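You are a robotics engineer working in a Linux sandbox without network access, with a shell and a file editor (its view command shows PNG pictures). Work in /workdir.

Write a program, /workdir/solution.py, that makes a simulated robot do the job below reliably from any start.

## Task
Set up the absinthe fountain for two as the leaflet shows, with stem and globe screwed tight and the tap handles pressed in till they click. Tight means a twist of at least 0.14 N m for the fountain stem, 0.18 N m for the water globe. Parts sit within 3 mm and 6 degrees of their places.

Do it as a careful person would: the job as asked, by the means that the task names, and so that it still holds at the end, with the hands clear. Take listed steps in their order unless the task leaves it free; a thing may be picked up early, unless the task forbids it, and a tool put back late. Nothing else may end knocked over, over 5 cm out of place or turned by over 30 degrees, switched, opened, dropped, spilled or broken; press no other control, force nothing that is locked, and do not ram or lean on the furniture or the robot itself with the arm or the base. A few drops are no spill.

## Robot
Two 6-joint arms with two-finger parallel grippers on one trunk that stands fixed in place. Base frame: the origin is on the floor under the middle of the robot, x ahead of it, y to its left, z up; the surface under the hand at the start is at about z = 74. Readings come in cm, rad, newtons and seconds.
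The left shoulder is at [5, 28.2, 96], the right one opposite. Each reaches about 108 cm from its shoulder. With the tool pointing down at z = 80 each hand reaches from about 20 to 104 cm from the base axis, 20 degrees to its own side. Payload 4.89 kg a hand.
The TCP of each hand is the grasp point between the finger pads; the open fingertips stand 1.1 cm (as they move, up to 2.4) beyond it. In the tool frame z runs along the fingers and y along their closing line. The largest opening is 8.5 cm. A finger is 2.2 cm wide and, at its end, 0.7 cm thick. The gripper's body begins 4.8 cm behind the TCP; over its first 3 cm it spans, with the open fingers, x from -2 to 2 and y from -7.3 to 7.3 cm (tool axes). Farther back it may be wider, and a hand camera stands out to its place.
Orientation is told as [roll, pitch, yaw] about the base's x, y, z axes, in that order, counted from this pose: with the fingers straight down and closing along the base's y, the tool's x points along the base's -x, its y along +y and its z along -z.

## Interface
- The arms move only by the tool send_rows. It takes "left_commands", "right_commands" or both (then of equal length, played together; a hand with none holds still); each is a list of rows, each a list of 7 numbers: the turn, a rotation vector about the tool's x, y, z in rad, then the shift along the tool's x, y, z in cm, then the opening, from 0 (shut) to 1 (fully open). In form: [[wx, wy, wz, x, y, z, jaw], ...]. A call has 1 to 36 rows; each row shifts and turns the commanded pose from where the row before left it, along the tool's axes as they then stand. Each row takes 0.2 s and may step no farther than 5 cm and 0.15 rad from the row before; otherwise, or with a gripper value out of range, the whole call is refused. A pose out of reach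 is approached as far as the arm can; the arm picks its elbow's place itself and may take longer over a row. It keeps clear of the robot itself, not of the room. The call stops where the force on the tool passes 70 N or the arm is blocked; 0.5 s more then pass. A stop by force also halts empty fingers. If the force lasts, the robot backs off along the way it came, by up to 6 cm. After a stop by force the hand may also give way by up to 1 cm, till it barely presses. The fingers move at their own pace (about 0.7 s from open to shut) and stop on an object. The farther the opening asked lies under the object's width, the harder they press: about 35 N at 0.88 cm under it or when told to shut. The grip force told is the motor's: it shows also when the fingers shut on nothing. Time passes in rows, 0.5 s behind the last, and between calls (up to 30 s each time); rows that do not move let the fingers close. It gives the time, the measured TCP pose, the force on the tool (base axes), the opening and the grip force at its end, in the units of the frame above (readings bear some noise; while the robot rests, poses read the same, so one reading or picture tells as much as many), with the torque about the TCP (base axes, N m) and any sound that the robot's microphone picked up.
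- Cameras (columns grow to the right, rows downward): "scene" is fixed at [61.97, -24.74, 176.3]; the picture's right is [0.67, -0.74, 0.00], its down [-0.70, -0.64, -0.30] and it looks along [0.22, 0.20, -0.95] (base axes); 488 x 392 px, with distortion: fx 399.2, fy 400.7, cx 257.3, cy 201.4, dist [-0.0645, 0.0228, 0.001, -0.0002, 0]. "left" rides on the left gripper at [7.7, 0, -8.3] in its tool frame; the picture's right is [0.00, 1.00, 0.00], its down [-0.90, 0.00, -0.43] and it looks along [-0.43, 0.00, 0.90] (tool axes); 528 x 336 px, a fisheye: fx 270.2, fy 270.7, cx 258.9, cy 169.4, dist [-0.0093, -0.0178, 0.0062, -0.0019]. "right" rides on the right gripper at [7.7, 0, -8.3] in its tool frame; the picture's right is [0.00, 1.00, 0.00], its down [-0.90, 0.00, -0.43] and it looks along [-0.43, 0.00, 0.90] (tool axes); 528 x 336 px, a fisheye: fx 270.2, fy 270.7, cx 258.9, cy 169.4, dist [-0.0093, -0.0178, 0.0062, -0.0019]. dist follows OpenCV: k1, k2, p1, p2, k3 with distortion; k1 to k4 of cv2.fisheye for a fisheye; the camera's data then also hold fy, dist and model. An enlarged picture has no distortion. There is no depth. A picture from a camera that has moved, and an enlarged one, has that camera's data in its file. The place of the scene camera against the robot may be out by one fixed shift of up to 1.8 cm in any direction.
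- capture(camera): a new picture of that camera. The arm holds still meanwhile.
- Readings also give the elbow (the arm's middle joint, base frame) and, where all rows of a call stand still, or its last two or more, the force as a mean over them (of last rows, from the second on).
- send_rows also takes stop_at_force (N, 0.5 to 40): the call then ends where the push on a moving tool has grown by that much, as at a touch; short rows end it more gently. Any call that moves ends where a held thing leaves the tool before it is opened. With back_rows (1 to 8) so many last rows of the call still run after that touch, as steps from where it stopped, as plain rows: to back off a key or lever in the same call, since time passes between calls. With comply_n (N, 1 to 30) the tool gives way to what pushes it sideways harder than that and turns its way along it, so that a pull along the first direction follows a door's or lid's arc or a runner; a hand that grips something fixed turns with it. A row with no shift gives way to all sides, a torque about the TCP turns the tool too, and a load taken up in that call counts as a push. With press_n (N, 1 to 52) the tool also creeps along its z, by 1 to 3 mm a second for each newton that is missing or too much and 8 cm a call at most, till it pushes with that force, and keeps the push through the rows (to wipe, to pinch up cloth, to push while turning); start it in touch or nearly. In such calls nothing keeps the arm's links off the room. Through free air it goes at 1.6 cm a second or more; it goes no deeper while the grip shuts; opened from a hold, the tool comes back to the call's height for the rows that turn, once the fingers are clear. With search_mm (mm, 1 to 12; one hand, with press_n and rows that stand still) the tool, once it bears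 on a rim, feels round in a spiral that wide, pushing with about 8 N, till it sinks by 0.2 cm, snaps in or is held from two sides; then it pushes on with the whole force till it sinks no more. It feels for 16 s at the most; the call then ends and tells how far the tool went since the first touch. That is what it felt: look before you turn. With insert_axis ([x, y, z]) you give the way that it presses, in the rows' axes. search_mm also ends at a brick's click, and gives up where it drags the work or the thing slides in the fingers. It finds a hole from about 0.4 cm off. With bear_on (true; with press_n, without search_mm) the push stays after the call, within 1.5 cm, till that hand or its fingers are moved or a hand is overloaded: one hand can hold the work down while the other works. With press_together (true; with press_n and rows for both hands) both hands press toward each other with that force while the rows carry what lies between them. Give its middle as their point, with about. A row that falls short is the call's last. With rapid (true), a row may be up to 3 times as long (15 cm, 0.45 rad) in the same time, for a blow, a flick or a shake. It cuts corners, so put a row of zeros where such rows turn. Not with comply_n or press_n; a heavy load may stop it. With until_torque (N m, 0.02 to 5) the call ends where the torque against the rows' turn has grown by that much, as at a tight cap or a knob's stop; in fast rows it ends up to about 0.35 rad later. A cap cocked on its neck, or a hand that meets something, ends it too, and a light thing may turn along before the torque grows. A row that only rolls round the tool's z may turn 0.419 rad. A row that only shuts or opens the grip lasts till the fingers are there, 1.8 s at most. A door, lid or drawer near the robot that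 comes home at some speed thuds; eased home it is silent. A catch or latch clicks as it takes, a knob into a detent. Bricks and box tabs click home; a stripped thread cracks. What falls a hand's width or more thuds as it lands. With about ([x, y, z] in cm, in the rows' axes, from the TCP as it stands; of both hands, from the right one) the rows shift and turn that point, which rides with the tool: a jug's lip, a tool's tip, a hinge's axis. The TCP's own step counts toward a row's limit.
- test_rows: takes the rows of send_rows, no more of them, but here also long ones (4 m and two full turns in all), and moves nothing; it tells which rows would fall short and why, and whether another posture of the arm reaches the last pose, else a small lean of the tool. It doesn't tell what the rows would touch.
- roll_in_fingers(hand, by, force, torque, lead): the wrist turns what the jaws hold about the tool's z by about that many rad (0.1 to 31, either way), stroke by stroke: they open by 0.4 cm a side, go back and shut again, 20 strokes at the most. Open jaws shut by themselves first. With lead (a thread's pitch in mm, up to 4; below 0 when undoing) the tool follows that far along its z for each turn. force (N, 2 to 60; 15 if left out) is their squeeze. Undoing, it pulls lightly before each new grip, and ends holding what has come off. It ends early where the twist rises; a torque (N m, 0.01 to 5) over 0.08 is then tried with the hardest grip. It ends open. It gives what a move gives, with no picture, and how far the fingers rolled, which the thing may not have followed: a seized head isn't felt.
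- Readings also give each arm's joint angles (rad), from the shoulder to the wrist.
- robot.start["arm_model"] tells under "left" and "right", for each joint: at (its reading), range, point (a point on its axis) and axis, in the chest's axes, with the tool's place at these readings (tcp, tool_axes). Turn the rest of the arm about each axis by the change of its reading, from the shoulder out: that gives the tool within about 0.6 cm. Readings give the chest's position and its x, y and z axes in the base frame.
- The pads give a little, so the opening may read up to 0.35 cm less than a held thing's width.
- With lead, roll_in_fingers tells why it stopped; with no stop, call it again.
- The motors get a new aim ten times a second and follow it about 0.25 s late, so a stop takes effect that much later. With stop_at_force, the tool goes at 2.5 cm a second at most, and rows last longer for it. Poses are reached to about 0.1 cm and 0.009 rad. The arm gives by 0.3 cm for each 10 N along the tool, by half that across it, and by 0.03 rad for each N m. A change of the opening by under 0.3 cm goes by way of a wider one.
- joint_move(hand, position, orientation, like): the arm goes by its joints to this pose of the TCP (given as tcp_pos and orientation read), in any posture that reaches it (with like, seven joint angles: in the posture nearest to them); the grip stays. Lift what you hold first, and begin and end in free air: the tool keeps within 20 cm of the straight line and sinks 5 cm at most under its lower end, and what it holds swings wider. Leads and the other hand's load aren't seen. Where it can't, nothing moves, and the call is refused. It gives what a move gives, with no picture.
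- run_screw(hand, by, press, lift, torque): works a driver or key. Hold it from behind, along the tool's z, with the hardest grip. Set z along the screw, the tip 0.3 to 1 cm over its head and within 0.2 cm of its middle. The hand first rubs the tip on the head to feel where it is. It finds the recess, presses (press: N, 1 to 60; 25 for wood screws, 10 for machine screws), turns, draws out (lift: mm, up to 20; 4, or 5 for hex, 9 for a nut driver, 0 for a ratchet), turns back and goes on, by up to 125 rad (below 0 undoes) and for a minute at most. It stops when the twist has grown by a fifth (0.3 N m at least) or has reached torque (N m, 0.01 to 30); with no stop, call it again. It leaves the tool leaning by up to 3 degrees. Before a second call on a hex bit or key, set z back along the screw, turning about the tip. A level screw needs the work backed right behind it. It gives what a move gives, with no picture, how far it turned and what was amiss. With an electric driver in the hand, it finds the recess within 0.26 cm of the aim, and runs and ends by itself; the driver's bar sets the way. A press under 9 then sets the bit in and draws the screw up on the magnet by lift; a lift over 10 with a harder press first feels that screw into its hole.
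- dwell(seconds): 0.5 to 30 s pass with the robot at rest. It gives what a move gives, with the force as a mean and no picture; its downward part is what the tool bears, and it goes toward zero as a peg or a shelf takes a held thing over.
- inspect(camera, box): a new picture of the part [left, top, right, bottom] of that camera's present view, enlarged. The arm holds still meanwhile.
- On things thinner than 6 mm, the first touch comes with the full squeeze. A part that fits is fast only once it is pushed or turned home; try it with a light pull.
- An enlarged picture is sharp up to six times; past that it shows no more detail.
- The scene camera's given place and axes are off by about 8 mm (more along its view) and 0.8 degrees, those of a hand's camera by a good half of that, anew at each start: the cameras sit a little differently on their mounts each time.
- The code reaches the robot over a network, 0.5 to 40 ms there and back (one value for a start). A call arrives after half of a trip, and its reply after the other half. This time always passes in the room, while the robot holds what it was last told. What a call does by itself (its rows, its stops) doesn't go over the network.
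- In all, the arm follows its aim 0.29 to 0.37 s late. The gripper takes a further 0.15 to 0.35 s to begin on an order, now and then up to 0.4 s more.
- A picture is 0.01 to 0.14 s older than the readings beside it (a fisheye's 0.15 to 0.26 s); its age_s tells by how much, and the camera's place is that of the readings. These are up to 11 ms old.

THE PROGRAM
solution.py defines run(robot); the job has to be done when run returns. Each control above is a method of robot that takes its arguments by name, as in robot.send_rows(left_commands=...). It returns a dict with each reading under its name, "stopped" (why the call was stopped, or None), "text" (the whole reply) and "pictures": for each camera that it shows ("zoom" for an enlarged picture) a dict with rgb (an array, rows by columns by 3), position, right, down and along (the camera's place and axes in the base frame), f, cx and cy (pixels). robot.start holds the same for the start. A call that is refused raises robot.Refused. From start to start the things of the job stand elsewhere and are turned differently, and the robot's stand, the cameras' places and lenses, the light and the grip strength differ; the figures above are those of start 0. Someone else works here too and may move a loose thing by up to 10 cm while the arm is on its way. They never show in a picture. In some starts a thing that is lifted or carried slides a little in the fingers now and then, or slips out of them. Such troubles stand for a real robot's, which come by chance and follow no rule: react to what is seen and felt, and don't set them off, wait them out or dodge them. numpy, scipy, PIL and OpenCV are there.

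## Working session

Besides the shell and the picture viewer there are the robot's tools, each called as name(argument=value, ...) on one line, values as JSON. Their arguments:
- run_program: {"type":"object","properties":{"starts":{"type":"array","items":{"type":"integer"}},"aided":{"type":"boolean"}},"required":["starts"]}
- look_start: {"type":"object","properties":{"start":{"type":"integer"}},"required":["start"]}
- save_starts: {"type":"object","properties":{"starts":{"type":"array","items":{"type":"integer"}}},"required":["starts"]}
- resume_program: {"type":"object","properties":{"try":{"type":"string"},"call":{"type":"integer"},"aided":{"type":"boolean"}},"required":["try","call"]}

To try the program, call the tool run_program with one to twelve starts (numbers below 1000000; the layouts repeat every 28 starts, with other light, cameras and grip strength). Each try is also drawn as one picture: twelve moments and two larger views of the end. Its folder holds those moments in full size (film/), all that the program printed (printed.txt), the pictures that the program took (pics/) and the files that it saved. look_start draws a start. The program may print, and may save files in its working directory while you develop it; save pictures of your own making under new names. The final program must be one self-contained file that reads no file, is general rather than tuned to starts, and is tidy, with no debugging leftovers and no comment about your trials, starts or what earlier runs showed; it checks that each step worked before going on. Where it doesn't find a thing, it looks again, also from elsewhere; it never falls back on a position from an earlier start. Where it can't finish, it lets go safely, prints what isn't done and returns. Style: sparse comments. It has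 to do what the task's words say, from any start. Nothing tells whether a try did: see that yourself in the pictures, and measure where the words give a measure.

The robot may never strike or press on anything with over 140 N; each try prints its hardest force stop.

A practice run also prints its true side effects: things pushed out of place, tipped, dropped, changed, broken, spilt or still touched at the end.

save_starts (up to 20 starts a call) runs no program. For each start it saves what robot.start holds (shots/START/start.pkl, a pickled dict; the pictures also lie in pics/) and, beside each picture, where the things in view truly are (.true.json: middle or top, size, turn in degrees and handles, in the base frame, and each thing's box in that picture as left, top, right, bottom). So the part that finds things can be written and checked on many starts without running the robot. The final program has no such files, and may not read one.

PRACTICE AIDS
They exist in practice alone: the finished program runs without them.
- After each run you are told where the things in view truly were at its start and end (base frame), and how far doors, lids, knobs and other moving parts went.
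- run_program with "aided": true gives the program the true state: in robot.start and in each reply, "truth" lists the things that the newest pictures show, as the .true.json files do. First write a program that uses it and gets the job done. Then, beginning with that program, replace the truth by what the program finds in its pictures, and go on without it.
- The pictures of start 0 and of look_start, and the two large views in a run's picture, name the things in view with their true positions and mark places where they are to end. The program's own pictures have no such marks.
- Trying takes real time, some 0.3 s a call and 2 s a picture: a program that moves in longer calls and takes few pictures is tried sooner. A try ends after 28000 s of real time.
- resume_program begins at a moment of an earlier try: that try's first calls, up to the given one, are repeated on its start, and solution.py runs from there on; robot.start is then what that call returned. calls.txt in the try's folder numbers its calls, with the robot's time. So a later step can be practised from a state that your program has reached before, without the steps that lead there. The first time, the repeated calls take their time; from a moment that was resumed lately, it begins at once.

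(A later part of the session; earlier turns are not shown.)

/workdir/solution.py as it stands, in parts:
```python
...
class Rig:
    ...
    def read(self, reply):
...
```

```bash
cd /workdir; export OMP_NUM_THREADS=1; timeout 570 python -u tools/fake.py -d 0 1 2 3 5 2>&1 | cut -c1-400
```

```text
== 0
  * slip stem [72. 14.] tilt 90
At the stem: the stem slipped out of the fingers
  * slip bar [66. 11.] tilt 0
At the bar: the bar slipped out of the fingers
  * moved handle [78. 35.] tilt 0
At the handle: the handle is no longer where it was seen
  * slip handle [92. 15.] tilt 106
At the handle: the handle slipped out of the fingers
  * moved handle [65.  9.] tilt 106
At the handle: the handle is no longer where it was seen
  * slip globe [103.  17.] tilt 71
At the globe: the globe slipped out of the fingers
  * slip lid [ 70. -11.] tilt 0
At the lid: the lid slipped out of the fingers
  * moved spoon [ 84. -32.] tilt 0
At the spoon: the spoon is no longer where it was seen
  HIT table take
  HIT table take
  HIT table take
  * slip sugar [ 59. -14.] tilt 0
At the sugar: the sugar slipped out of the fingers
  * moved sugar [ 94. -36.] tilt 0
At the sugar: the sugar is no longer where it was seen
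  * slip sugar [ 88. -28.] tilt 0
At the sugar: the sugar slipped out of the fingers
  * moved sugar [ 83. -24.] tilt 0
At the sugar: the sugar is no longer where it was seen
The fountain is set up.
  ste:L38 ste:L70h1 a90 bar:L38 bar:R38f han:R22 han:L22 han:L12f han:L114fh2> han:R69h2 han:R69h2 glo:L78 glo:L94 a75 glo:R38> a135 bas:L46 lid:R22 lid:L30f gla:R46 gla:L46 spo:R38 spo:R22h2 spo:R38 sug:R38 sug:R54f sug:R54f sug:R54f sug:R54f sug:R54f
  sim 1737s calls 531 pics 323 cpu 190s {'go_home': 5, 'plan_move': 140, 'trapped_parts': 98, 'vantage': 14, 'search': 14, 'put': 12, 'screw': 6} OK 
== 1
  * slip bar [78. 26.] tilt 0
At the bar: the bar slipped out of the fingers
  * moved bar [77. 30.] tilt 0
At the bar: the bar is no longer where it was seen
  * moved handle [75. 35.] tilt 0
At the handle: the handle is no longer where it was seen
  * slip handle [80. 40.] tilt 68
At the handle: the handle slipped out of the fingers
  * slip globe [87. 56.] tilt 71
At the globe: the globe slipped out of the fingers
  * moved glass [ 88. -10.] tilt 0
At the glass: the glass is no longer where it was seen
  * moved glass [ 88. -14.] tilt 0
At the glass: the glass is no longer where it was seen
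  * slip glass [ 82. -12.] tilt 88
At the glass: the glass slipped out of the fingers
  * moved glass [ 97. -26.] tilt 0
At the glass: the glass is no longer where it was seen
  * moved glass [ 94. -21.] tilt 0
At the glass: the glass is no longer where it was seen
  * slip spoon [ 84. -13.] tilt 0
At the spoon: the spoon slipped out of the fingers
  * moved spoon [83. -5.] tilt 0
At the spoon: the spoon is no longer where it was seen
  HIT table take
  HIT table take
  HIT table vantage
  HIT table vantage
  HIT table vantage
  HIT table vantage
  HIT table vantage
  HIT table vantage
  HIT table take
  HIT table take
The fountain is set up.
  ste:L38 a135 bar:L38f bar:L22f bar:L38 han:L30 han:L22 han:L30f han:L41fh3 glo:L46 glo:L94 a75 glo:L38> a120 bas:L22 lid:L22 gla:L46 gla:R54f gla:R46 gla:R86f> gla:R70 gla:R62 gla:R70 gla:R54 spo:L38h1 spo:R22h3 spo:R12fh3> spo:L46h3 spo:L38h1 sug:R54f sug:L38
  sim 1728s calls 513 pics 330 cpu 165s {'go_home': 6, 'plan_move': 116, 'trapped_parts': 86, 'vantage': 16, 'put': 12, 'screw': 5, 'search': 14} OK 
== 2
  * slip bar [108.  14.] tilt 0
At the bar: the bar slipped out of the fingers
At the bar: the bar cannot be taken to its place as it was seen
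At the bar: the bar cannot be taken to its place as it was seen
At the bar: the bar cannot be taken to its place as it was seen
At the bar: the bar cannot be taken to its place as it was seen
At the bar: the bar cannot be taken to its place as it was seen
At the bar: the bar cannot be taken to its place as it was seen
At the bar: the bar cannot be taken to its place as it was seen
At the bar: the bar cannot be taken to its place as it was seen
At the bar: the bar cannot be taken to its place as it was seen
At the bar: the bar cannot be taken to its place as it was seen
At the bar: the bar cannot be taken to its place as it was seen
Not done: bar, handle, handle, globe, basket, lid, glass, glass, spoon, spoon, sugar, sugar
  lid:L38> ste:L38 a135 bar:L38
  sim 677s calls 179 pics 126 cpu 145s {'plan_move': 127, 'trapped_parts': 120, 'vantage': 8, 'search': 11} OFF ['bar', 'handle', 'handle', 'globe', 'basket', 'lid', 'glass', 'glass', 'spoon', 'spoon', 'sugar', 'sugar']
== 3
  * moved stem [85. 15.] tilt 0
At the stem: the stem is no longer where it was seen
  * slip stem [112.   9.] tilt 90
At the stem: the stem slipped out of the fingers
At the stem: the stem cannot be taken to its place as it was seen
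At the stem: the stem cannot be taken to its place as it was seen
```

```bash
cd /workdir; pkill -f fake.py; cat tools/mk.sh; bash tools/mk.sh; python -c "import ast;ast.parse(open('solution.py').read())"
```

```text
#!/bin/bash
cd /workdir; cat src/*.py tools/ex5.py $1 > solution.py; python3 -m py_compile solution.py && wc -l solution.py
2325 solution.py
```

run_program(starts=[0,4,10,17], aided=true)

```text
start 0: the program ran to its end; ended at 1894 s after 905 calls; force stops 0; side effects: none; picture: runs/013_start0/film.png
truly, at the start (base frame, cm): fountain base middle [83.0, -2.0, 76.6], turned -90.0 degrees; tap crossbar middle [62.5, 8.3, 75.1], turned 103.0 degrees; ice basket middle [95.4, -0.9, 75.9], turned -173.0 degrees; fountain lid middle [71.1, -4.8, 76.0], turned -88.0 degrees; absinthe glass middle [93.4, -17.3, 79.3], turned 88.0 degrees; slotted spoon middle [71.4, -32.5, 75.3], turned -87.0 degrees; sugar cube middle [98.2, -33.9, 74.8], turned 70.0 degrees; absinthe glass middle [62.3, -15.8, 79.3], turned -172.0 degrees; slotted spoon middle [78.2, -32.2, 75.3], turned -87.0 degrees; sugar cube middle [63.5, -7.7, 74.8], turned -81.0 degrees; fountain stem middle [73.1, 21.3, 84.3], turned 2.0 degrees; tap handle middle [74.6, 5.7, 75.9], turned -15.0 degrees; tap handle middle [68.8, 36.3, 75.9], turned 16.0 degrees; water globe middle [97.1, 23.8, 79.3], turned 93.0 degrees; drying block middle [63.8, 26.0, 75.0], turned -90.0 degrees; spoon rest middle [74.8, -32.6, 74.6], turned -87.0 degrees
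truly, at the end (base frame, cm): fountain base middle [82.9, -2.0, 76.6], turned -90.0 degrees; tap crossbar middle [82.9, -2.1, 94.1], turned -92.0 degrees; ice basket middle [82.8, -1.9, 107.7], turned -172.0 degrees; fountain lid middle [82.9, -1.9, 110.9], turned -64.0 degrees; absinthe glass middle [82.9, -11.9, 81.1], turned 70.0 degrees; slotted spoon middle [80.3, 7.7, 86.5], turned -180.0 degrees; sugar cube middle [83.1, 7.7, 87.4], turned 1.0 degrees; absinthe glass middle [82.9, 7.7, 81.1], turned 128.0 degrees; slotted spoon middle [80.3, -11.9, 86.5], turned -180.0 degrees; sugar cube middle [82.9, -11.8, 87.4], turned 0.0 degrees; fountain stem middle [82.9, -2.0, 87.2], turned 33.0 degrees; tap handle middle [82.7, -8.5, 95.5], turned 88.0 degrees; tap handle middle [83.1, 4.3, 95.5], turned -90.0 degrees; water globe middle [82.9, -2.0, 102.0], turned 104.0 degrees; back bar lamp switch rocker middle [67.0, 58.5, 119.3], turned to 7.0 degrees (shut -7.0, open 7.0)
truly, parts that move: back bar lamp switch rocker turns from -7 (shut) to 7 (open) degrees: 7 at the start, 7 to 7 on the way, 7 at the end
At the bar: the bar is no longer where it was seen
At the glass: the glass cannot be taken to its place as it was seen
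At the glass: the glass cannot be taken to its place as it was seen
At the glass: the glass cannot be taken to its place as it was seen
dropped ['glass']
dropped ['glass']
The fountain is set up.

start 4: the program ran to its end; ended at 1362 s after 615 calls; force stops 0; side effects: none; picture: runs/013_start4/film.png
truly, at the start (base frame, cm): fountain base middle [83.0, -8.0, 76.6], turned 180.0 degrees; tap crossbar middle [92.9, 5.8, 75.1], turned 159.0 degrees; ice basket middle [75.4, 4.5, 75.9], turned -22.0 degrees; fountain lid middle [72.2, -19.9, 76.0], turned -71.0 degrees; absinthe glass middle [62.6, -11.8, 79.3], turned -1.0 degrees; slotted spoon middle [62.6, 12.8, 75.3], turned 171.0 degrees; sugar cube middle [84.6, -18.3, 74.8], turned 102.0 degrees; absinthe glass middle [48.7, -10.1, 79.3], turned -154.0 degrees; slotted spoon middle [61.5, 6.1, 75.3], turned 171.0 degrees; sugar cube middle [80.1, -20.6, 74.8], turned 131.0 degrees; fountain stem middle [106.5, -10.5, 84.3], turned -89.0 degrees; tap handle middle [96.5, 14.5, 75.9], turned 149.0 degrees; tap handle middle [86.7, 14.2, 75.9], turned -32.0 degrees; water globe middle [104.6, -29.7, 80.7], turned 85.0 degrees; spoon rest middle [61.8, 9.5, 74.6], turned 171.0 degrees; leaflet middle [75.9, -37.2, 87.3], turned 178.0 degrees
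truly, at the end (base frame, cm): fountain base middle [83.1, -8.0, 76.6], turned 180.0 degrees; tap crossbar middle [83.2, -8.0, 94.1], turned 179.0 degrees; ice basket middle [83.2, -8.1, 107.7], turned -55.0 degrees; fountain lid middle [83.2, -8.1, 110.9], turned -134.0 degrees; absinthe glass middle [92.8, -8.0, 81.1], turned 71.0 degrees; slotted spoon middle [73.4, -5.3, 86.5], turned 90.0 degrees; sugar cube middle [92.9, -8.0, 87.4], turned -90.0 degrees; absinthe glass middle [73.4, -7.9, 81.1], turned 142.0 degrees; slotted spoon middle [92.9, -5.3, 86.5], turned 90.0 degrees; sugar cube middle [73.4, -7.9, 87.4], turned 179.0 degrees; fountain stem middle [83.1, -8.0, 87.2], turned -44.0 degrees; tap handle middle [76.8, -7.9, 95.5], turned 180.0 degrees; tap handle middle [89.6, -8.1, 95.5], turned -1.0 degrees; water globe middle [83.1, -8.0, 102.0], turned -167.0 degrees
The fountain is set up.

start 10: the program ran to its end; ended at 1555 s after 721 calls; force stops 0; side effects: none; picture: runs/013_start10/film.png
truly, at the start (base frame, cm): fountain base middle [83.0, -2.0, 76.6], turned -90.0 degrees; tap crossbar middle [61.3, 5.8, 75.1], turned 87.0 degrees; ice basket middle [67.3, -13.4, 75.9], turned 163.0 degrees; fountain lid middle [95.4, -1.2, 76.0], turned -6.0 degrees; absinthe glass middle [84.9, -29.7, 79.3], turned -134.0 degrees; slotted spoon middle [68.0, -33.4, 75.3], turned -98.0 degrees; sugar cube middle [60.1, -11.3, 74.8], turned -155.0 degrees; absinthe glass middle [95.4, -13.3, 79.3], turned -97.0 degrees; slotted spoon middle [74.8, -34.4, 75.3], turned -98.0 degrees; sugar cube middle [84.3, -39.1, 74.8], turned 112.0 degrees; fountain stem middle [78.0, 26.4, 84.3], turned 6.0 degrees; tap handle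 middle [70.1, 9.5, 75.9], turned 155.0 degrees; tap handle middle [72.3, -5.0, 75.9], turned 13.0 degrees; water globe middle [105.9, 30.3, 79.0], turned -141.0 degrees; spoon rest middle [71.4, -34.1, 74.6], turned -98.0 degrees; drying block middle [63.8, 26.0, 75.0], turned -90.0 degrees
truly, at the end (base frame, cm): fountain base middle [83.0, -2.0, 76.6], turned -90.0 degrees; tap crossbar middle [83.0, -1.9, 94.1], turned -90.0 degrees; ice basket middle [83.0, -2.1, 107.7], turned 118.0 degrees; fountain lid middle [83.0, -2.2, 110.9], turned -2.0 degrees; absinthe glass middle [83.0, -11.7, 81.1], turned -110.0 degrees; slotted spoon middle [80.4, -11.7, 86.5], turned 180.0 degrees; sugar cube middle [83.0, 7.6, 87.4], turned 179.0 degrees; absinthe glass middle [83.0, 7.7, 81.1], turned 170.0 degrees; slotted spoon middle [80.3, 7.7, 86.5], turned 180.0 degrees; sugar cube middle [83.0, -11.7, 87.4], turned -179.0 degrees; fountain stem middle [83.0, -2.0, 87.2], turned 35.0 degrees; tap handle middle [82.9, -8.3, 95.5], turned 91.0 degrees; tap handle middle [83.0, 4.5, 95.5], turned -89.0 degrees; water globe middle [83.0, -2.0, 102.0], turned -93.0 degrees; back bar lamp switch rocker middle [67.0, 58.5, 119.3], turned to 7.0 degrees (shut -7.0, open 7.0)
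truly, parts that move: back bar lamp switch rocker turns from -7 (shut) to 7 (open) degrees: 7 at the start, 7 to 7 on the way, 7 at the end
At the handle: the handle slipped out of the fingers
The fountain is set up.

start 17: the program ran to its end; ended at 1648 s after 762 calls; force stops 0; side effects: none; picture: runs/013_start17/film.png
truly, at the start (base frame, cm): fountain base middle [83.0, 3.0, 76.6], turned -90.0 degrees; tap crossbar middle [66.3, 9.8, 75.1], turned -51.0 degrees; ice basket middle [62.6, -5.2, 75.9], turned 125.0 degrees; fountain lid middle [72.2, -7.8, 76.0], turned -8.0 degrees; absinthe glass middle [92.2, -28.3, 79.3], turned 18.0 degrees; slotted spoon middle [65.8, -23.9, 75.3], turned -101.0 degrees; sugar cube middle [91.3, -19.1, 74.8], turned 128.0 degrees; absinthe glass middle [82.8, -23.6, 79.3], turned -50.0 degrees; slotted spoon middle [72.5, -25.1, 75.3], turned -101.0 degrees; sugar cube middle [92.3, 0.0, 74.8], turned -136.0 degrees; fountain stem middle [77.1, 29.4, 84.3], turned 11.0 degrees; tap handle middle [66.9, 47.3, 75.9], turned -166.0 degrees; tap handle middle [74.3, 40.7, 75.9], turned 162.0 degrees; water globe middle [102.9, 28.1, 79.0], turned 97.0 degrees; drying block middle [63.8, 31.0, 75.0], turned -90.0 degrees; peg board middle [83.4, 30.7, 75.1], turned -79.0 degrees
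truly, at the end (base frame, cm): fountain base middle [83.1, 3.0, 76.6], turned -90.0 degrees; tap crossbar middle [83.1, 3.0, 94.1], turned 88.0 degrees; ice basket middle [83.1, 3.0, 107.7], turned 67.0 degrees; fountain lid middle [83.2, 3.0, 110.9], turned -31.0 degrees; absinthe glass middle [83.1, -6.7, 81.1], turned 41.0 degrees; slotted spoon middle [80.5, -6.8, 86.5], turned -180.0 degrees; sugar cube middle [83.2, -6.7, 87.4], turned 180.0 degrees; absinthe glass middle [83.1, 12.6, 81.1], turned -81.0 degrees; slotted spoon middle [80.4, 12.7, 86.5], turned 180.0 degrees; sugar cube middle [83.3, 12.8, 87.4], turned 0.0 degrees; fountain stem middle [83.1, 3.0, 87.2], turned 42.0 degrees; tap handle middle [83.0, -3.4, 95.5], turned 89.0 degrees; tap handle middle [83.3, 9.4, 95.5], turned 90.0 degrees; water globe middle [83.1, 3.0, 102.0], turned 135.0 degrees
At the globe: the globe cannot be put down as it sits in the fingers
At the bar: no hand can get at the bar
At the glass: the glass cannot be taken to its place as it was seen
The fountain is set up.
```

```bash
cd /workdir; cat /tmp/show.sh; ls runs/013_start0; grep -n "TROUBLE\|PLAN\|CHECK\|DROPPED\|DOUBT\|twists\|free_arc 2\|< free_arc\|< screw" runs/013_start0/dbg.txt | cut -c1-220
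```

```text
#!/bin/bash
# show.sh RUN_startN from to [f]
D=/workdir/runs/$1/dbg.txt
(if [ -z "$4" ]; then grep -v "\] fit " $D; else cat $D; fi) | awk -v a=$2 -v b=$3 '{n=substr($1,2)+0; if(n>=a&&n<=b) print}' | sed 's/stopped in row/S/; s/ (\(left\|right\) hand)://; s/the force on the tool changed by as much as was asked.*heard/.. heard/; s/the force on the tool changed.*//; s/the commanded pose.*heard/.. heard/; s/the commanded pose.*//; s/{.stop_at_force.: \([0-9.]*\)}/f\1/; s/{.until_torque.: \([0-9.]*\)}/t\1/; s/, / /g; s/  */ /g' | cut -c1-${W:-170}
calls.txt
dbg.txt
film
film.png
log.pk
pics
printed.txt
solution.py
37:[37 54s] PLAN stem left pitch 38  hold 0 True at [73.0, 21.4, 84.4] wall 210 cpu 61
66:[56 140s] < free_arc 2.356
132:[120 324s] < twists [0.0, 0.2, 0.17, 0.18, 0.2, 0.26, 0.17, 0.25, 0.24, 0.22, 0.24, 0.31, 0.32, 0.21, 0.11, 0.18, 0.08, 0.11, 0.1, 0.13, 0.2]
133:[120 324s] < screw 1.0
149:[132 345s] < CHECK stem seen True done True miss [0.0, 0.0, 0.0] [0.0, 0.0, -0.0]
154:[138 354s] PLAN bar left pitch 38  hold 0 True at [62.4, 8.3, 75.1] wall 536 cpu 67
167:[140 362s] TROUBLE bar the bar is no longer where it was seen
169:[140 362s] < DOUBT bar [62.4, 8.3, 75.1] err [-1.08, 5.03, 0.01] yaw 1 tilt 0.0/0
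184:[159 411s] PLAN bar right pitch 38 flip hold 0 True at [63.5, 3.4, 75.1] wall 623 cpu 87
240:[181 475s] < CHECK bar seen True done True miss [0.0, 0.0, 0.0] [0.0, 0.0, -0.1]
246:[188 486s] PLAN handle right pitch 22  hold 0 True at [74.6, 5.7, 75.9] wall 723 cpu 93
307:[218 545s] < CHECK handle seen True done True miss [-0.0, -0.0, 0.0] [-0.0, -0.0, 0.2]
313:[225 555s] PLAN handle left pitch 22  hold 0 True at [68.6, 36.4, 75.9] wall 824 cpu 98
368:[249 605s] < CHECK handle seen True done True miss [0.0, 0.0, 0.0] [0.0, -0.0, -1.2]
374:[256 616s] PLAN globe left pitch 70  hold 0 True at [97.1, 24.0, 79.4] wall 917 cpu 104
462:[282 674s] < free_arc 1.571
473:[291 696s] < twists [0.0, 0.04, 0.05, 0.04, 0.04]
488:[304 724s] < twists [0.0, 0.04, 0.05, 0.04, 0.04, 0.02, 0.04, 0.02, 0.04]
499:[313 738s] < twists [0.0, 0.04, 0.05, 0.04, 0.04, 0.02, 0.04, 0.02, 0.04, 0.01, 0.04, 0.01, 0.02]
515:[327 767s] < twists [0.0, 0.04, 0.05, 0.04, 0.04, 0.02, 0.04, 0.02, 0.04, 0.01, 0.04, 0.01, 0.02, 0.02, 0.07, 0.02, 0.04, 0.04, 0.04]
528:[338 783s] < twists [0.0, 0.04, 0.05, 0.04, 0.04, 0.02, 0.04, 0.02, 0.04, 0.01, 0.04, 0.01, 0.02, 0.02, 0.07, 0.02, 0.04, 0.04, 0.04, 0.03, 0.07, 0.04, 0.04, -0.01, 0.01]
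539:[347 797s] < twists [0.0, 0.04, 0.05, 0.04, 0.04, 0.02, 0.04, 0.02, 0.04, 0.01, 0.04, 0.01, 0.02, 0.02, 0.07, 0.02, 0.04, 0.04, 0.04, 0.03, 0.07, 0.04, 0.04, -0.01, 0.01, 0.01, 0.04, 0.04, 0.03]
554:[360 829s] < twists [0.0, 0.04, 0.05, 0.04, 0.04, 0.02, 0.04, 0.02, 0.04, 0.01, 0.04, 0.01, 0.02, 0.02, 0.07, 0.02, 0.04, 0.04, 0.04, 0.03, 0.07, 0.04, 0.04, -0.01, 0.01, 0.01, 0.04, 0.04, 0.03, 0.03, 0.04, 0.03, 0.0
565:[369 845s] < twists [0.0, 0.04, 0.05, 0.04, 0.04, 0.02, 0.04, 0.02, 0.04, 0.01, 0.04, 0.01, 0.02, 0.02, 0.07, 0.02, 0.04, 0.04, 0.04, 0.03, 0.07, 0.04, 0.04, -0.01, 0.01, 0.01, 0.04, 0.04, 0.03, 0.03, 0.04, 0.03, 0.0
575:[377 859s] < twists [0.0, 0.04, 0.05, 0.04, 0.04, 0.02, 0.04, 0.02, 0.04, 0.01, 0.04, 0.01, 0.02, 0.02, 0.07, 0.02, 0.04, 0.04, 0.04, 0.03, 0.07, 0.04, 0.04, -0.01, 0.01, 0.01, 0.04, 0.04, 0.03, 0.03, 0.04, 0.03, 0.0
590:[390 888s] < twists [0.0, 0.04, 0.05, 0.04, 0.04, 0.02, 0.04, 0.02, 0.04, 0.01, 0.04, 0.01, 0.02, 0.02, 0.07, 0.02, 0.04, 0.04, 0.04, 0.03, 0.07, 0.04, 0.04, -0.01, 0.01, 0.01, 0.04, 0.04, 0.03, 0.03, 0.04, 0.03, 0.0
601:[399 903s] < twists [0.0, 0.04, 0.05, 0.04, 0.04, 0.02, 0.04, 0.02, 0.04, 0.01, 0.04, 0.01, 0.02, 0.02, 0.07, 0.02, 0.04, 0.04, 0.04, 0.03, 0.07, 0.04, 0.04, -0.01, 0.01, 0.01, 0.04, 0.04, 0.03, 0.03, 0.04, 0.03, 0.0
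611:[407 916s] < twists [0.0, 0.04, 0.05, 0.04, 0.04, 0.02, 0.04, 0.02, 0.04, 0.01, 0.04, 0.01, 0.02, 0.02, 0.07, 0.02, 0.04, 0.04, 0.04, 0.03, 0.07, 0.04, 0.04, -0.01, 0.01, 0.01, 0.04, 0.04, 0.03, 0.03, 0.04, 0.03, 0.0
633:[427 964s] < twists [0.0, 0.04, 0.05, 0.04, 0.04, 0.02, 0.04, 0.02, 0.04, 0.01, 0.04, 0.01, 0.02, 0.02, 0.07, 0.02, 0.04, 0.04, 0.04, 0.03, 0.07, 0.04, 0.04, -0.01, 0.01, 0.01, 0.04, 0.04, 0.03, 0.03, 0.04, 0.03, 0.0
645:[437 979s] < twists [0.0, 0.04, 0.05, 0.04, 0.04, 0.02, 0.04, 0.02, 0.04, 0.01, 0.04, 0.01, 0.02, 0.02, 0.07, 0.02, 0.04, 0.04, 0.04, 0.03, 0.07, 0.04, 0.04, -0.01, 0.01, 0.01, 0.04, 0.04, 0.03, 0.03, 0.04, 0.03, 0.0
656:[446 992s] < twists [0.0, 0.04, 0.05, 0.04, 0.04, 0.02, 0.04, 0.02, 0.04, 0.01, 0.04, 0.01, 0.02, 0.02, 0.07, 0.02, 0.04, 0.04, 0.04, 0.03, 0.07, 0.04, 0.04, -0.01, 0.01, 0.01, 0.04, 0.04, 0.03, 0.03, 0.04, 0.03, 0.0
671:[459 1019s] < twists [0.0, 0.04, 0.05, 0.04, 0.04, 0.02, 0.04, 0.02, 0.04, 0.01, 0.04, 0.01, 0.02, 0.02, 0.07, 0.02, 0.04, 0.04, 0.04, 0.03, 0.07, 0.04, 0.04, -0.01, 0.01, 0.01, 0.04, 0.04, 0.03, 0.03, 0.04, 0.03, 0.
672:[459 1019s] < screw 1.0
699:[470 1037s] < CHECK bar seen True done True miss [0.0, 0.0, 0.0] [0.0, -0.0, -1.6]
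722:[480 1055s] < CHECK globe seen True done True miss [0.0, 0.0, 0.0] [0.0, 0.0, -0.0]
727:[486 1064s] PLAN basket left pitch 46  hold 0 True at [95.5, -0.9, 76.0] wall 1728 cpu 118
777:[508 1112s] < CHECK basket seen True done True miss [0.0, 0.0, 0.0] [0.0, 0.0, -0.0]
783:[515 1121s] PLAN lid right pitch 22  hold 0 True at [71.1, -4.8, 76.0] wall 1808 cpu 123
815:[537 1164s] < CHECK lid seen True done True miss [0.0, 0.0, 0.0] [0.0, 0.0, -0.0]
821:[544 1173s] PLAN glass right pitch 46  hold 0 True at [93.4, -17.3, 79.3] wall 1878 cpu 126
871:[574 1225s] < CHECK glass seen True done False miss [-0.24, -0.01, 0.02] [-0.3, 0.5, 0.0]
884:[584 1243s] < CHECK glass seen True done False miss [-0.31, -0.05, 0.04] [-0.2, 0.5, 0.0]
887:[586 1252s] PLAN glass right pitch 46  hold 0 True at [82.6, -11.7, 81.1] wall 1984 cpu 131
929:[608 1290s] < CHECK glass seen True done True miss [-0.09, -0.14, 0.04] [-0.4, 0.2, 0.0]
934:[614 1300s] PLAN glass left pitch 46  hold 0 True at [62.2, -15.8, 79.3] wall 2059 cpu 135
996:[648 1358s] < CHECK glass seen True done True miss [-0.1, 0.03, 0.02] [0.0, -0.7, 0.0]
1001:[654 1368s] PLAN spoon right pitch 38  hold 0 True at [78.2, -32.3, 75.2] wall 2170 cpu 138
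1083:[678 1413s] < CHECK spoon seen True done False miss [-0.32, -0.05, 0.0] [-0.0, -0.5, 0.1]
1105:[689 1433s] < CHECK glass seen True done False miss [-0.11, -0.22, -0.02] [-0.2, -0.3, 0.0]
1108:[691 1443s] TROUBLE glass the glass cannot be taken to its place as it was seen
1110:[691 1443s] < DOUBT glass [82.9, -11.9, 81.1] err [0.02, 0.02, -0.02] yaw 0 tilt 0.4/0
1129:[699 1482s] < CHECK glass seen True done False miss [-0.15, -0.2, 0.01] [-0.6, -0.2, 0.0]
1132:[701 1492s] TROUBLE glass the glass cannot be taken to its place as it was seen
1134:[701 1492s] < DOUBT glass [82.9, -11.9, 81.2] err [-0.04, 0.03, 0.06] yaw 0 tilt 0.7/0
1153:[709 1531s] < CHECK glass seen True done True miss [-0.14, -0.21, 0.03] [-0.9, -0.2, 0.0]
1174:[719 1549s] < CHECK spoon seen True done False miss [-0.23, -0.01, -0.04] [0.0, -0.3, -0.1]
1177:[721 1557s] PLAN spoon left pitch 38  hold 0 True at [80.1, -11.8, 86.4] wall 2573 cpu 319
1235:[745 1595s] < CHECK spoon seen True done True miss [-0.04, -0.06, 0.04] [-0.0, -0.2, 0.1]
1257:[756 1616s] < CHECK glass seen True done False miss [-0.17, -0.21, 0.04] [-1.1, -0.2, 0.0]
1260:[758 1626s] TROUBLE glass the glass cannot be taken to its place as it was seen
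1262:[758 1626s] < DOUBT glass [82.8, -11.9, 81.1] err [-0.06, -0.02, 0.04] yaw 0 tilt 1.1/0
1263:[758 1626s] DROPPED ['glass']
1266:[762 1626s] PLAN spoon right pitch 38  hold 0 True at [71.4, -32.6, 75.2] wall 2758 cpu 402
1324:[786 1701s] < CHECK spoon seen True done True miss [-0.02, -0.03, -0.03] [0.0, -0.4, 0.2]
1330:[793 1713s] PLAN sugar right pitch 38  hold 0 True at [63.4, -7.7, 74.8] wall 2829 cpu 406
1365:[818 1758s] < CHECK sugar seen True done True miss [-0.13, -0.01, -0.09] [0.1, -0.2, -0.0]
1371:[825 1769s] PLAN sugar right pitch 54 flip hold 0 True at [98.2, -33.9, 74.8] wall 2904 cpu 411
1416:[856 1832s] < CHECK sugar seen True done True miss [0.02, 0.02, -0.07] [-0.3, -0.3, -0.4]
1424:[861 1844s] < CHECK stem seen True done True miss [0.0, 0.0, 0.0] [-0.0, 0.0, -0.0]
1436:[863 1844s] < CHECK bar seen True done True miss [-0.0, -0.0, 0.0] [0.0, -0.0, -1.6]
1454:[865 1844s] < CHECK handle seen True done True miss [-0.0, -0.0, 0.0] [0.0, -0.0, -3.3]
1478:[867 1844s] < CHECK handle seen True done True miss [0.0, 0.0, 0.0] [-0.0, 0.0, 3.3]
1490:[869 1844s] < CHECK globe seen True done True miss [0.0, 0.0, 0.0] [-0.0, 0.0, -0.0]
1512:[871 1844s] < CHECK basket seen True done True miss [0.0, 0.0, 0.0] [-0.0, 0.0, -0.0]
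1534:[873 1844s] < CHECK lid seen True done True miss [0.0, 0.0, 0.0] [-0.0, 0.0, -0.0]
1546:[875 1844s] < CHECK glass seen True done False miss [-0.23, -0.21, 0.04] [-1.0, -0.2, 0.0]
1558:[877 1844s] < CHECK glass seen True done False miss [-0.23, 0.06, -0.03] [-0.3, -0.3, 0.0]
1570:[879 1844s] < CHECK spoon seen True done True miss [-0.03, -0.04, 0.0] [-0.0, -0.5, 0.1]
1582:[881 1844s] < CHECK spoon seen True done True miss [-0.14, -0.03, -0.01] [0.1, -0.7, 0.3]
1596:[883 1844s] < CHECK sugar seen True done False miss [-0.22, 0.02, -0.1] [0.2, -0.2, 2.2]
1610:[885 1844s] < CHECK sugar seen True done True miss [0.01, 0.01, -0.06] [-0.3, -0.4, -0.3]
1611:[885 1844s] DROPPED ['glass']
1630:[893 1868s] < CHECK glass seen True done True miss [-0.09, 0.11, 0.0] [0.1, -0.8, 0.0]
1643:[903 1886s] < CHECK sugar seen True done True miss [-0.14, -0.02, -0.08] [0.1, -0.4, 3.0]
```

```bash
cd /workdir; W=200 /tmp/show.sh 013_start0 96 122; W=200 /tmp/show.sh 013_start0 544 610 f | grep -v "fit.*share 0.[01]"
```

```text
[96 294s] . l 1 [83.17 -1.23 92.34] F [0.3 0.2 -0.0] T [-0.01 0.02 -0.01] w 4.94 0.1 
[97 299s] . l 21 [82.27 -2.26 92.43] F [0.2 0.2 0.2] T [0.01 0.01 0.02] w 4.94 0.0 
[98 300s] . l 3 [82.27 -2.4 92.3] F [-0.0 0.2 0.2] T [0.0 -0.02 0.01] w 4.94 0.2 
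[99 302s] . l 1 [82.28 -2.42 92.31] F [0.6 -0.6 0.1] T [-0.03 0.04 0.01] w 2.25 31.4 
[100 306s] . l 34 t0.11 [82.45 -1.41 92.3] F [0.2 -0.4 0.3] T [-0.02 -0.06 -0.15] w 2.23 31.1 S 20 the torque grew by the amount asked; 
[100 306s] > tighten
[101 307s] . l 1 [82.48 -1.42 92.3] F [-1.6 1.8 4.0] T [0.07 0.03 0.2] w 2.23 31.4 
[102 308s] . l 1 [82.5 -1.4 92.29] F [-3.3 2.2 4.6] T [0.05 0.08 0.16] w 2.23 31.3 
[103 309s] . l 1 [82.56 -1.41 92.28] F [-3.5 1.9 5.9] T [0.03 0.1 0.16] w 2.23 31.0 
[104 310s] . l 1 [82.56 -1.38 92.28] F [-0.7 0.3 8.1] T [-0.07 0.0 0.2] w 2.23 31.6 
[105 311s] . l 1 [82.6 -1.37 92.28] F [-0.7 -1.1 9.9] T [-0.09 0.0 0.25] w 2.23 31.5 
[106 312s] . l 1 [82.61 -1.38 92.27] F [1.1 1.0 6.4] T [-0.1 -0.01 0.18] w 2.23 31.4 
[107 313s] . l 1 [82.6 -1.36 92.28] F [1.2 1.7 9.8] T [-0.1 0.03 0.26] w 2.23 30.9 
[108 313s] . l 1 [82.64 -1.35 92.27] F [-1.4 -0.2 8.7] T [-0.13 0.03 0.23] w 2.25 30.5 
[109 314s] . l 1 [82.66 -1.34 92.27] F [0.2 -1.1 8.3] T [-0.07 -0.01 0.22] w 2.25 31.0 
[110 315s] . l 1 [82.69 -1.33 92.27] F [-2.8 0.3 8.5] T [-0.11 -0.03 0.22] w 2.25 31.0 
[111 316s] . l 1 [82.71 -1.34 92.27] F [-0.6 -0.2 10.1] T [-0.04 0.03 0.31] w 2.25 31.3 
[112 317s] . l 1 [82.74 -1.3 92.24] F [-1.9 -0.7 7.1] T [-0.06 -0.01 0.3] w 2.25 32.0 
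[113 318s] . l 1 [82.76 -1.3 92.22] F [0.8 0.4 8.7] T [-0.04 0.0 0.22] w 2.25 32.3 
[114 319s] . l 1 [82.78 -1.31 92.21] F [3.8 -0.3 7.9] T [-0.02 0.02 0.14] w 2.25 32.5 
[115 320s] . l 1 [82.84 -1.35 92.21] F [0.6 -0.4 8.4] T [-0.04 0.01 0.18] w 2.25 31.6 
[116 320s] . l 1 [82.87 -1.36 92.19] F [-1.0 -0.5 8.6] T [-0.1 -0.05 0.07] w 2.25 32.1 
[117 321s] . l 1 [82.89 -1.38 92.18] F [-0.3 1.6 8.5] T [-0.02 -0.03 0.11] w 2.25 32.1 
[118 322s] . l 1 [82.91 -1.37 92.15] F [-1.6 0.4 6.3] T [-0.06 -0.07 0.09] w 2.25 31.1 
[119 323s] . l 1 [82.93 -1.37 92.13] F [-1.0 -0.4 9.5] T [-0.04 -0.05 0.12] w 2.25 30.9 
[120 324s] . l 1 [82.95 -1.4 92.12] F [1.0 1.0 9.2] T [-0.05 -0.01 0.21] w 2.23 31.6 
[120 324s] < twists [0.0 0.2 0.17 0.18 0.2 0.26 0.17 0.25 0.24 0.22 0.24 0.31 0.32 0.21 0.11 0.18 0.08 0.11 0.1 0.13 0.2]
[120 324s] < screw 1.0
[120 324s] > let_go
[121 326s] . l 1 [82.95 -1.39 92.11] F [-0.1 0.3 0.3] T [0.0 -0.02 0.03] w 4.92 0.0 
[122 330s] . l 17 f2.5 [82.92 2.97 97.23] F [-0.1 -0.1 0.4] T [-0.01 0.01 -0.01] w 4.92 0.0 
[544 1173s] fit base [122 123] share 0.62 moved [-0.02 0.1 -0.0] 0.0deg err [0.01 0.05 -0.07] yaw -0 tilt 0.1/0
[544 1173s] PLAN glass right pitch 46 hold 0 True at [93.4 -17.3 79.3] wall 1878 cpu 126
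[545 1180s] . r 20 [88.36 -20.01 89.62] F [0.1 -0.4 -0.2] T [-0.03 0.03 0.04] w 8.51 0.1 
[546 1180s] fit glass [124] share 0.43 moved [0.22 0.15 -0.01] 3.7deg err [0.2 0.13 0.01] yaw 0 tilt 0.1/0
[546 1180s] fit glass [124] share 0.41 moved [-0.32 0.13 -0.01] 0.2deg err [0.26 0.11 0.0] yaw 0 tilt 0.0/0
[546 1180s] fit glass [124] share 0.40 moved [0.82 0.1 -0.01] 7.4deg err [0.2 0.08 0.01] yaw 0 tilt 0.1/0
[546 1180s] fit glass [124] share 0.37 moved [0.17 -0.4 -0.0] 4.0deg err [0.15 0.17 0.01] yaw 0 tilt 0.1/0
[546 1180s] fit glass [124] share 0.30 moved [0.23 0.51 -0.0] 0.5deg err [0.22 -0.11 0.01] yaw 0 tilt 0.1/0
[546 1180s] fit glass [124] share 0.40 moved [-0.37 -0.45 -0.01] 4.0deg err [0.21 0.13 0.01] yaw 0 tilt 0.0/0
[546 1180s] fit glass [124] share 0.39 moved [0.64 0.57 -0.01] 1.9deg err [0.02 -0.05 0.01] yaw 0 tilt 0.0/0
[547 1184s] . r 16 f4 [92.81 -17.45 85.34] F [-0.4 0.2 -0.3] T [0.02 0.0 -0.03] w 8.51 0.0 
[548 1186s] . r 3 [92.95 -17.49 85.05] F [0.2 0.0 0.2] T [-0.02 -0.02 0.02] w 8.51 0.0 
[549 1187s] . r 3 [93.1 -17.48 85.04] F [0.0 -0.2 -0.1] T [0.0 -0.05 -0.01] w 8.51 0.1 
[550 1189s] . r 1 [93.18 -17.45 85.04] F [-0.0 0.1 -0.0] T [0.0 0.0 -0.02] w 5.76 20.4 
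[551 1191s] . r 9 f12 [93.22 -17.39 87.68] F [-0.0 -0.0 -1.4] T [0.01 -0.01 -0.01] w 5.76 20.1 
[551 1191s] > put
[552 1196s] . r 20 [82.38 -11.86 88.36] F [0.3 0.3 -1.2] T [0.02 -0.01 0.03] w 5.76 20.3 
[552 1196s] > watch
[553 1201s] . l 19 [73.44 4.24 87.08] F [0.2 0.2 0.0] T [0.02 0.01 0.0] w 8.47 0.1 
[553 1201s] < watch True
[553 1201s] > measure_load
[555 1201s] fit glass [125 126] share 0.51 moved [-0.14 -0.07 0.1] 0.6deg err [0.09 0.04 0.19] yaw 0 tilt 0.6/0
[555 1201s] fit base [125 126] share 0.59 moved [-0.09 0.01 0.09] 0.2deg err [-0.06 -0.04 0.02] yaw 0 tilt 0.0/0
[556 1203s] . r 4 f5 [82.61 -11.94 87.48] F [-0.2 0.5 -1.0] T [0.0 -0.04 0.03] w 5.76 21.0 
[556 1203s] > measure_load
[558 1203s] fit glass [127 128] share 0.51 moved [0.02 0.01 -0.02] 0.2deg err [0.06 0.07 0.13] yaw 0 tilt 0.3/1
[558 1203s] fit base [127 128] share 0.60 moved [0.02 -0.04 -0.01] 0.1deg err [-0.04 -0.07 0.01] yaw -0 tilt 0.0/0
[559 1204s] . r 3 f5 [82.64 -11.9 87.09] F [0.2 0.0 -0.9] T [0.03 0.02 0.0] w 5.76 20.1 
[560 1206s] . r 3 [82.66 -12.05 87.16] F [-0.1 0.4 -1.1] T [-0.01 0.06 0.0] w 5.76 20.9 
[561 1207s] . r 3 [82.58 -11.98 87.12] F [0.3 -0.0 -1.3] T [-0.02 0.0 0.03] w 5.76 20.4 
[562 1208s] . r 3 [82.58 -11.98 87.13] F [-0.1 -0.0 -0.9] T [-0.05 0.0 0.0] w 5.76 20.4 
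[563 1209s] . r 3 [82.66 -11.88 87.08] F [0.1 0.0 -1.3] T [0.0 -0.01 -0.03] w 5.76 20.5 
[563 1209s] > bed
[564 1211s] . r 9 f3 [82.69 -11.93 86.85] F [1.0 0.1 0.9] T [0.01 -0.04 -0.02] w 5.76 20.4 S 7 
[564 1211s] < bed 0.078
[565 1213s] . r 3 f5 [82.63 -12.15 87.14] F [-0.2 -0.2 -1.4] T [0.02 -0.03 0.0] w 5.76 20.8 
[566 1214s] . r 3 [82.51 -11.99 87.1] F [-0.1 0.1 -1.4] T [-0.02 -0.03 0.0] w 5.76 20.4 
[567 1215s] . r 3 [82.61 -12.09 87.17] F [0.0 0.1 -1.1] T [0.04 0.0 0.03] w 5.76 20.8 
[568 1216s] . r 3 [82.43 -12.08 87.14] F [0.1 0.0 -1.5] T [0.02 -0.01 -0.03] w 5.76 20.3 
[569 1218s] . r 3 [82.6 -12.08 87.08] F [-0.1 0.2 -1.0] T [0.01 -0.04 -0.01] w 5.76 20.7 
[569 1218s] > bed
[570 1220s] . r 9 f3 [82.53 -11.97 86.88] F [1.1 0.5 0.0] T [0.0 -0.03 0.03] w 5.76 21.2 S 7 
[570 1220s] < bed 0.108
[570 1220s] > let_go
[571 1221s] . r 1 [82.53 -11.97 86.87] F [-0.0 0.2 -0.1] T [-0.02 -0.02 -0.02] w 8.53 0.1 
[572 1225s] . r 16 f2.5 [78.29 -14.7 91.65] F [-0.2 -0.3 0.2] T [-0.01 -0.01 -0.03] w 8.53 0.1 
[572 1225s] > check
[574 1225s] fit base [129 130] share 0.57 moved [0.03 0.04 -0.01] 0.2deg err [-0.01 -0.04 0.0] yaw 0 tilt 0.0/0
[574 1225s] fit glass [129 130] share 0.51 moved [-0.24 -0.01 0.02] 0.9deg err [-0.01 0.07 0.04] yaw 0 tilt 0.6/0
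[574 1225s] < CHECK glass seen True done False miss [-0.24 -0.01 0.02] [-0.3 0.5 0.0]
[575 1230s] . l 19 [41.03 23.73 123.95] F [-0.5 0.2 0.0] T [-0.02 0.0 0.04] w 8.47 0.0 
[576 1234s] . r 18 [41.13 -23.55 124.11] F [-0.5 0.1 -0.1] T [0.01 0.02 0.0] w 8.53 0.0 
[578 1234s] > check_base
[580 1234s] fit base [133 134] share 0.64 moved [0.06 0.02 -0.0] 0.1deg err [0.05 -0.01 -0.0] yaw -0 tilt 0.0/0
[580 1234s] > look_again
[581 1239s] . r 17 [72.61 -17.38 91.02] F [0.3 0.4 0.2] T [-0.01 -0.01 0.0] w 8.53 0.0 
[581 1239s] > watch
[582 1243s] . l 18 [73.1 4.2 90.84] F [0.2 -0.3 -0.1] T [0.01 0.01 0.0] w 8.47 0.0 
[582 1243s] < watch True
[582 1243s] > check
[584 1243s] fit base [135 136] share 0.59 moved [0.01 0.04 0.01] 0.1deg err [0.0 0.0 0.01] yaw 0 tilt 0.2/0
[584 1243s] fit glass [135 136] share 0.52 moved [-0.06 -0.04 0.02] 0.5deg err [-0.06 0.06 0.05] yaw 0 tilt 0.7/0
[584 1243s] < CHECK glass seen True done False miss [-0.31 -0.05 0.04] [-0.2 0.5 0.0]
[585 1248s] . r 17 [41.37 -23.71 124.03] F [-0.2 -0.1 -0.1] T [0.0 -0.04 0.0] w 8.53 0.0 
[586 1252s] . l 18 [41.07 23.81 123.67] F [-0.0 -0.1 -0.2] T [-0.02 -0.01 0.01] w 8.47 0.0 
[586 1252s] PLAN glass right pitch 46 hold 0 True at [82.6 -11.7 81.1] wall 1984 cpu 131
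[587 1258s] . r 18 [78.74 -15.74 91.77] F [0.2 0.0 -0.2] T [-0.01 0.01 0.01] w 8.53 0.0 
[588 1258s] fit glass [137] share 0.53 moved [0.01 0.02 0.01] 1.6deg err [-0.05 0.08 0.06] yaw 0 tilt 0.7/0
[589 1262s] . r 16 f4 [82.13 -12.07 87.27] F [0.2 -0.1 -0.2] T [-0.01 -0.01 -0.03] w 8.53 0.0 
[590 1263s] . r 3 [82.28 -12.09 86.96] F [0.2 -0.1 -0.1] T [0.0 0.0 -0.02] w 8.53 0.0 
[591 1265s] . r 1 [82.28 -12.09 86.97] F [-0.1 -0.1 0.1] T [-0.03 0.01 -0.01] w 5.72 17.1 
[592 1267s] . r 9 f12 [82.33 -12.27 89.43] F [0.1 0.2 -1.1] T [-0.03 0.01 -0.01] w 5.72 16.8 
[592 1267s] > put
[593 1270s] . r 9 [82.56 -11.81 88.55] F [-0.2 -0.1 -1.1] T [0.01 -0.01 -0.02] w 5.72 17.3 
[593 1270s] > watch
[594 1274s] . l 19 [73.67 4.3 87.13] F [0.4 -0.2 0.3] T [0.0 -0.01 0.05] w 8.47 0.0 
[594 1274s] < watch True
[594 1274s] > measure_load
[596 1274s] fit glass [138 139] share 0.52 moved [0.0 -0.06 0.04] 0.9deg err [0.04 0.07 0.08] yaw 0 tilt 0.4/1
[596 1274s] fit base [138 139] share 0.64 moved [-0.05 -0.03 0.02] 0.1deg err [-0.05 -0.03 0.03] yaw 0 tilt 0.2/0
[597 1276s] . r 5 f5 [82.44 -12.08 87.41] F [-0.0 0.1 -1.0] T [0.0 -0.02 0.02] w 5.72 17.1 
[597 1276s] > measure_load
[599 1276s] fit glass [140 141] share 0.51 moved [-0.0 0.01 0.0] 0.0deg err [-0.05 0.07 0.14] yaw 0 tilt 0.5/1
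[599 1276s] fit base [140 141] share 0.63 moved [0.01 -0.01 -0.04] 0.1deg err [-0.04 -0.04 -0.01] yaw -0 tilt 0.3/0
[600 1278s] . r 3 f5 [82.46 -12.08 87.28] F [-0.3 0.0 -1.4] T [-0.04 -0.03 0.0] w 5.72 16.9 
[600 1278s] > bed
[601 1280s] . r 10 f3 [82.47 -12.02 86.98] F [-0.3 -0.1 1.7] T [-0.02 -0.02 -0.02] w 5.72 16.9 S 7 
[601 1280s] < bed 0.115
[602 1281s] . r 3 f5 [82.48 -12.02 87.16] F [0.3 -0.1 -1.1] T [-0.05 0.0 -0.02] w 5.72 17.3 
[603 1283s] . r 3 [82.47 -12.16 87.23] F [0.2 -0.2 -1.2] T [-0.01 0.0 0.01] w 5.72 17.1 
[603 1283s] > bed
[604 1284s] . r 10 f3 [82.46 -12.15 86.98] F [0.6 0.6 0.0] T [0.03 -0.04 0.0] w 5.72 16.9 S 6 
[604 1284s] < bed 0.115
[604 1284s] > let_go
[605 1286s] . r 1 [82.51 -12.26 86.97] F [-0.0 0.4 0.2] T [-0.03 -0.01 0.02] w 8.52 0.0 
[606 1290s] . r 16 f2.5 [78.26 -14.79 91.99] F [-0.3 0.0 0.1] T [0.02 0.02 0.01] w 8.52 0.0 
[606 1290s] > check
[608 1290s] fit base [142 143] share 0.59 moved [0.02 0.02 0.03] 0.1deg err [-0.02 -0.02 0.02] yaw 0 tilt 0.3/0
[608 1290s] fit glass [142 143] share 0.49 moved [-0.09 -0.14 0.04] 0.7deg err [-0.05 0.05 0.06] yaw 0 tilt 0.6/0
[608 1290s] fit glass [142 143] share 0.37 moved [-0.34 -0.02 -0.05] 1.5deg err [0.2 0.18 -0.03] yaw 0 tilt 0.4/0
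[608 1290s] fit glass [142 143] share 0.47 moved [0.39 -0.14 0.04] 1.5deg err [-0.08 0.05 0.06] yaw 0 tilt 0.7/0
[608 1290s] fit glass [142 143] share 0.42 moved [-0.06 -0.55 0.01] 1.1deg err [-0.03 0.14 0.04] yaw 0 tilt 0.7/0
[608 1290s] fit glass [142 143] share 0.49 moved [-0.1 0.33 0.04] 0.6deg err [-0.06 0.03 0.06] yaw 0 tilt 0.7/0
[608 1290s] fit glass [142 143] share 0.34 moved [-0.34 -0.39 -0.03] 1.5deg err [0.2 0.3 -0.01] yaw 0 tilt 0.5/0
[608 1290s] fit glass [142 143] share 0.43 moved [0.28 0.25 0.02] 1.7deg err [-0.18 -0.05 0.04] yaw 0 tilt 0.5/0
[608 1290s] fit glass [142 143] share 0.40 moved [-0.42 0.27 0.01] 3.9deg err [0.11 -0.04 0.04] yaw 0 tilt 0.7/0
[608 1290s] fit glass [142 143] share 0.35 moved [0.28 -0.42 0.02] 1.2deg err [-0.18 0.27 0.04] yaw 0 tilt 1.3/0
[608 1290s] < CHECK glass seen True done True miss [-0.09 -0.14 0.04] [-0.4 0.2 0.0]
[609 1295s] . l 19 [40.92 23.68 123.72] F [0.0 0.2 -0.0] T [-0.01 0.0 -0.04] w 8.47 0.0 
[610 1300s] . r 18 [40.94 -23.7 123.85] F [-0.4 -0.3 0.1] T [-0.01 -0.01 0.0] w 8.52 0.1 
```

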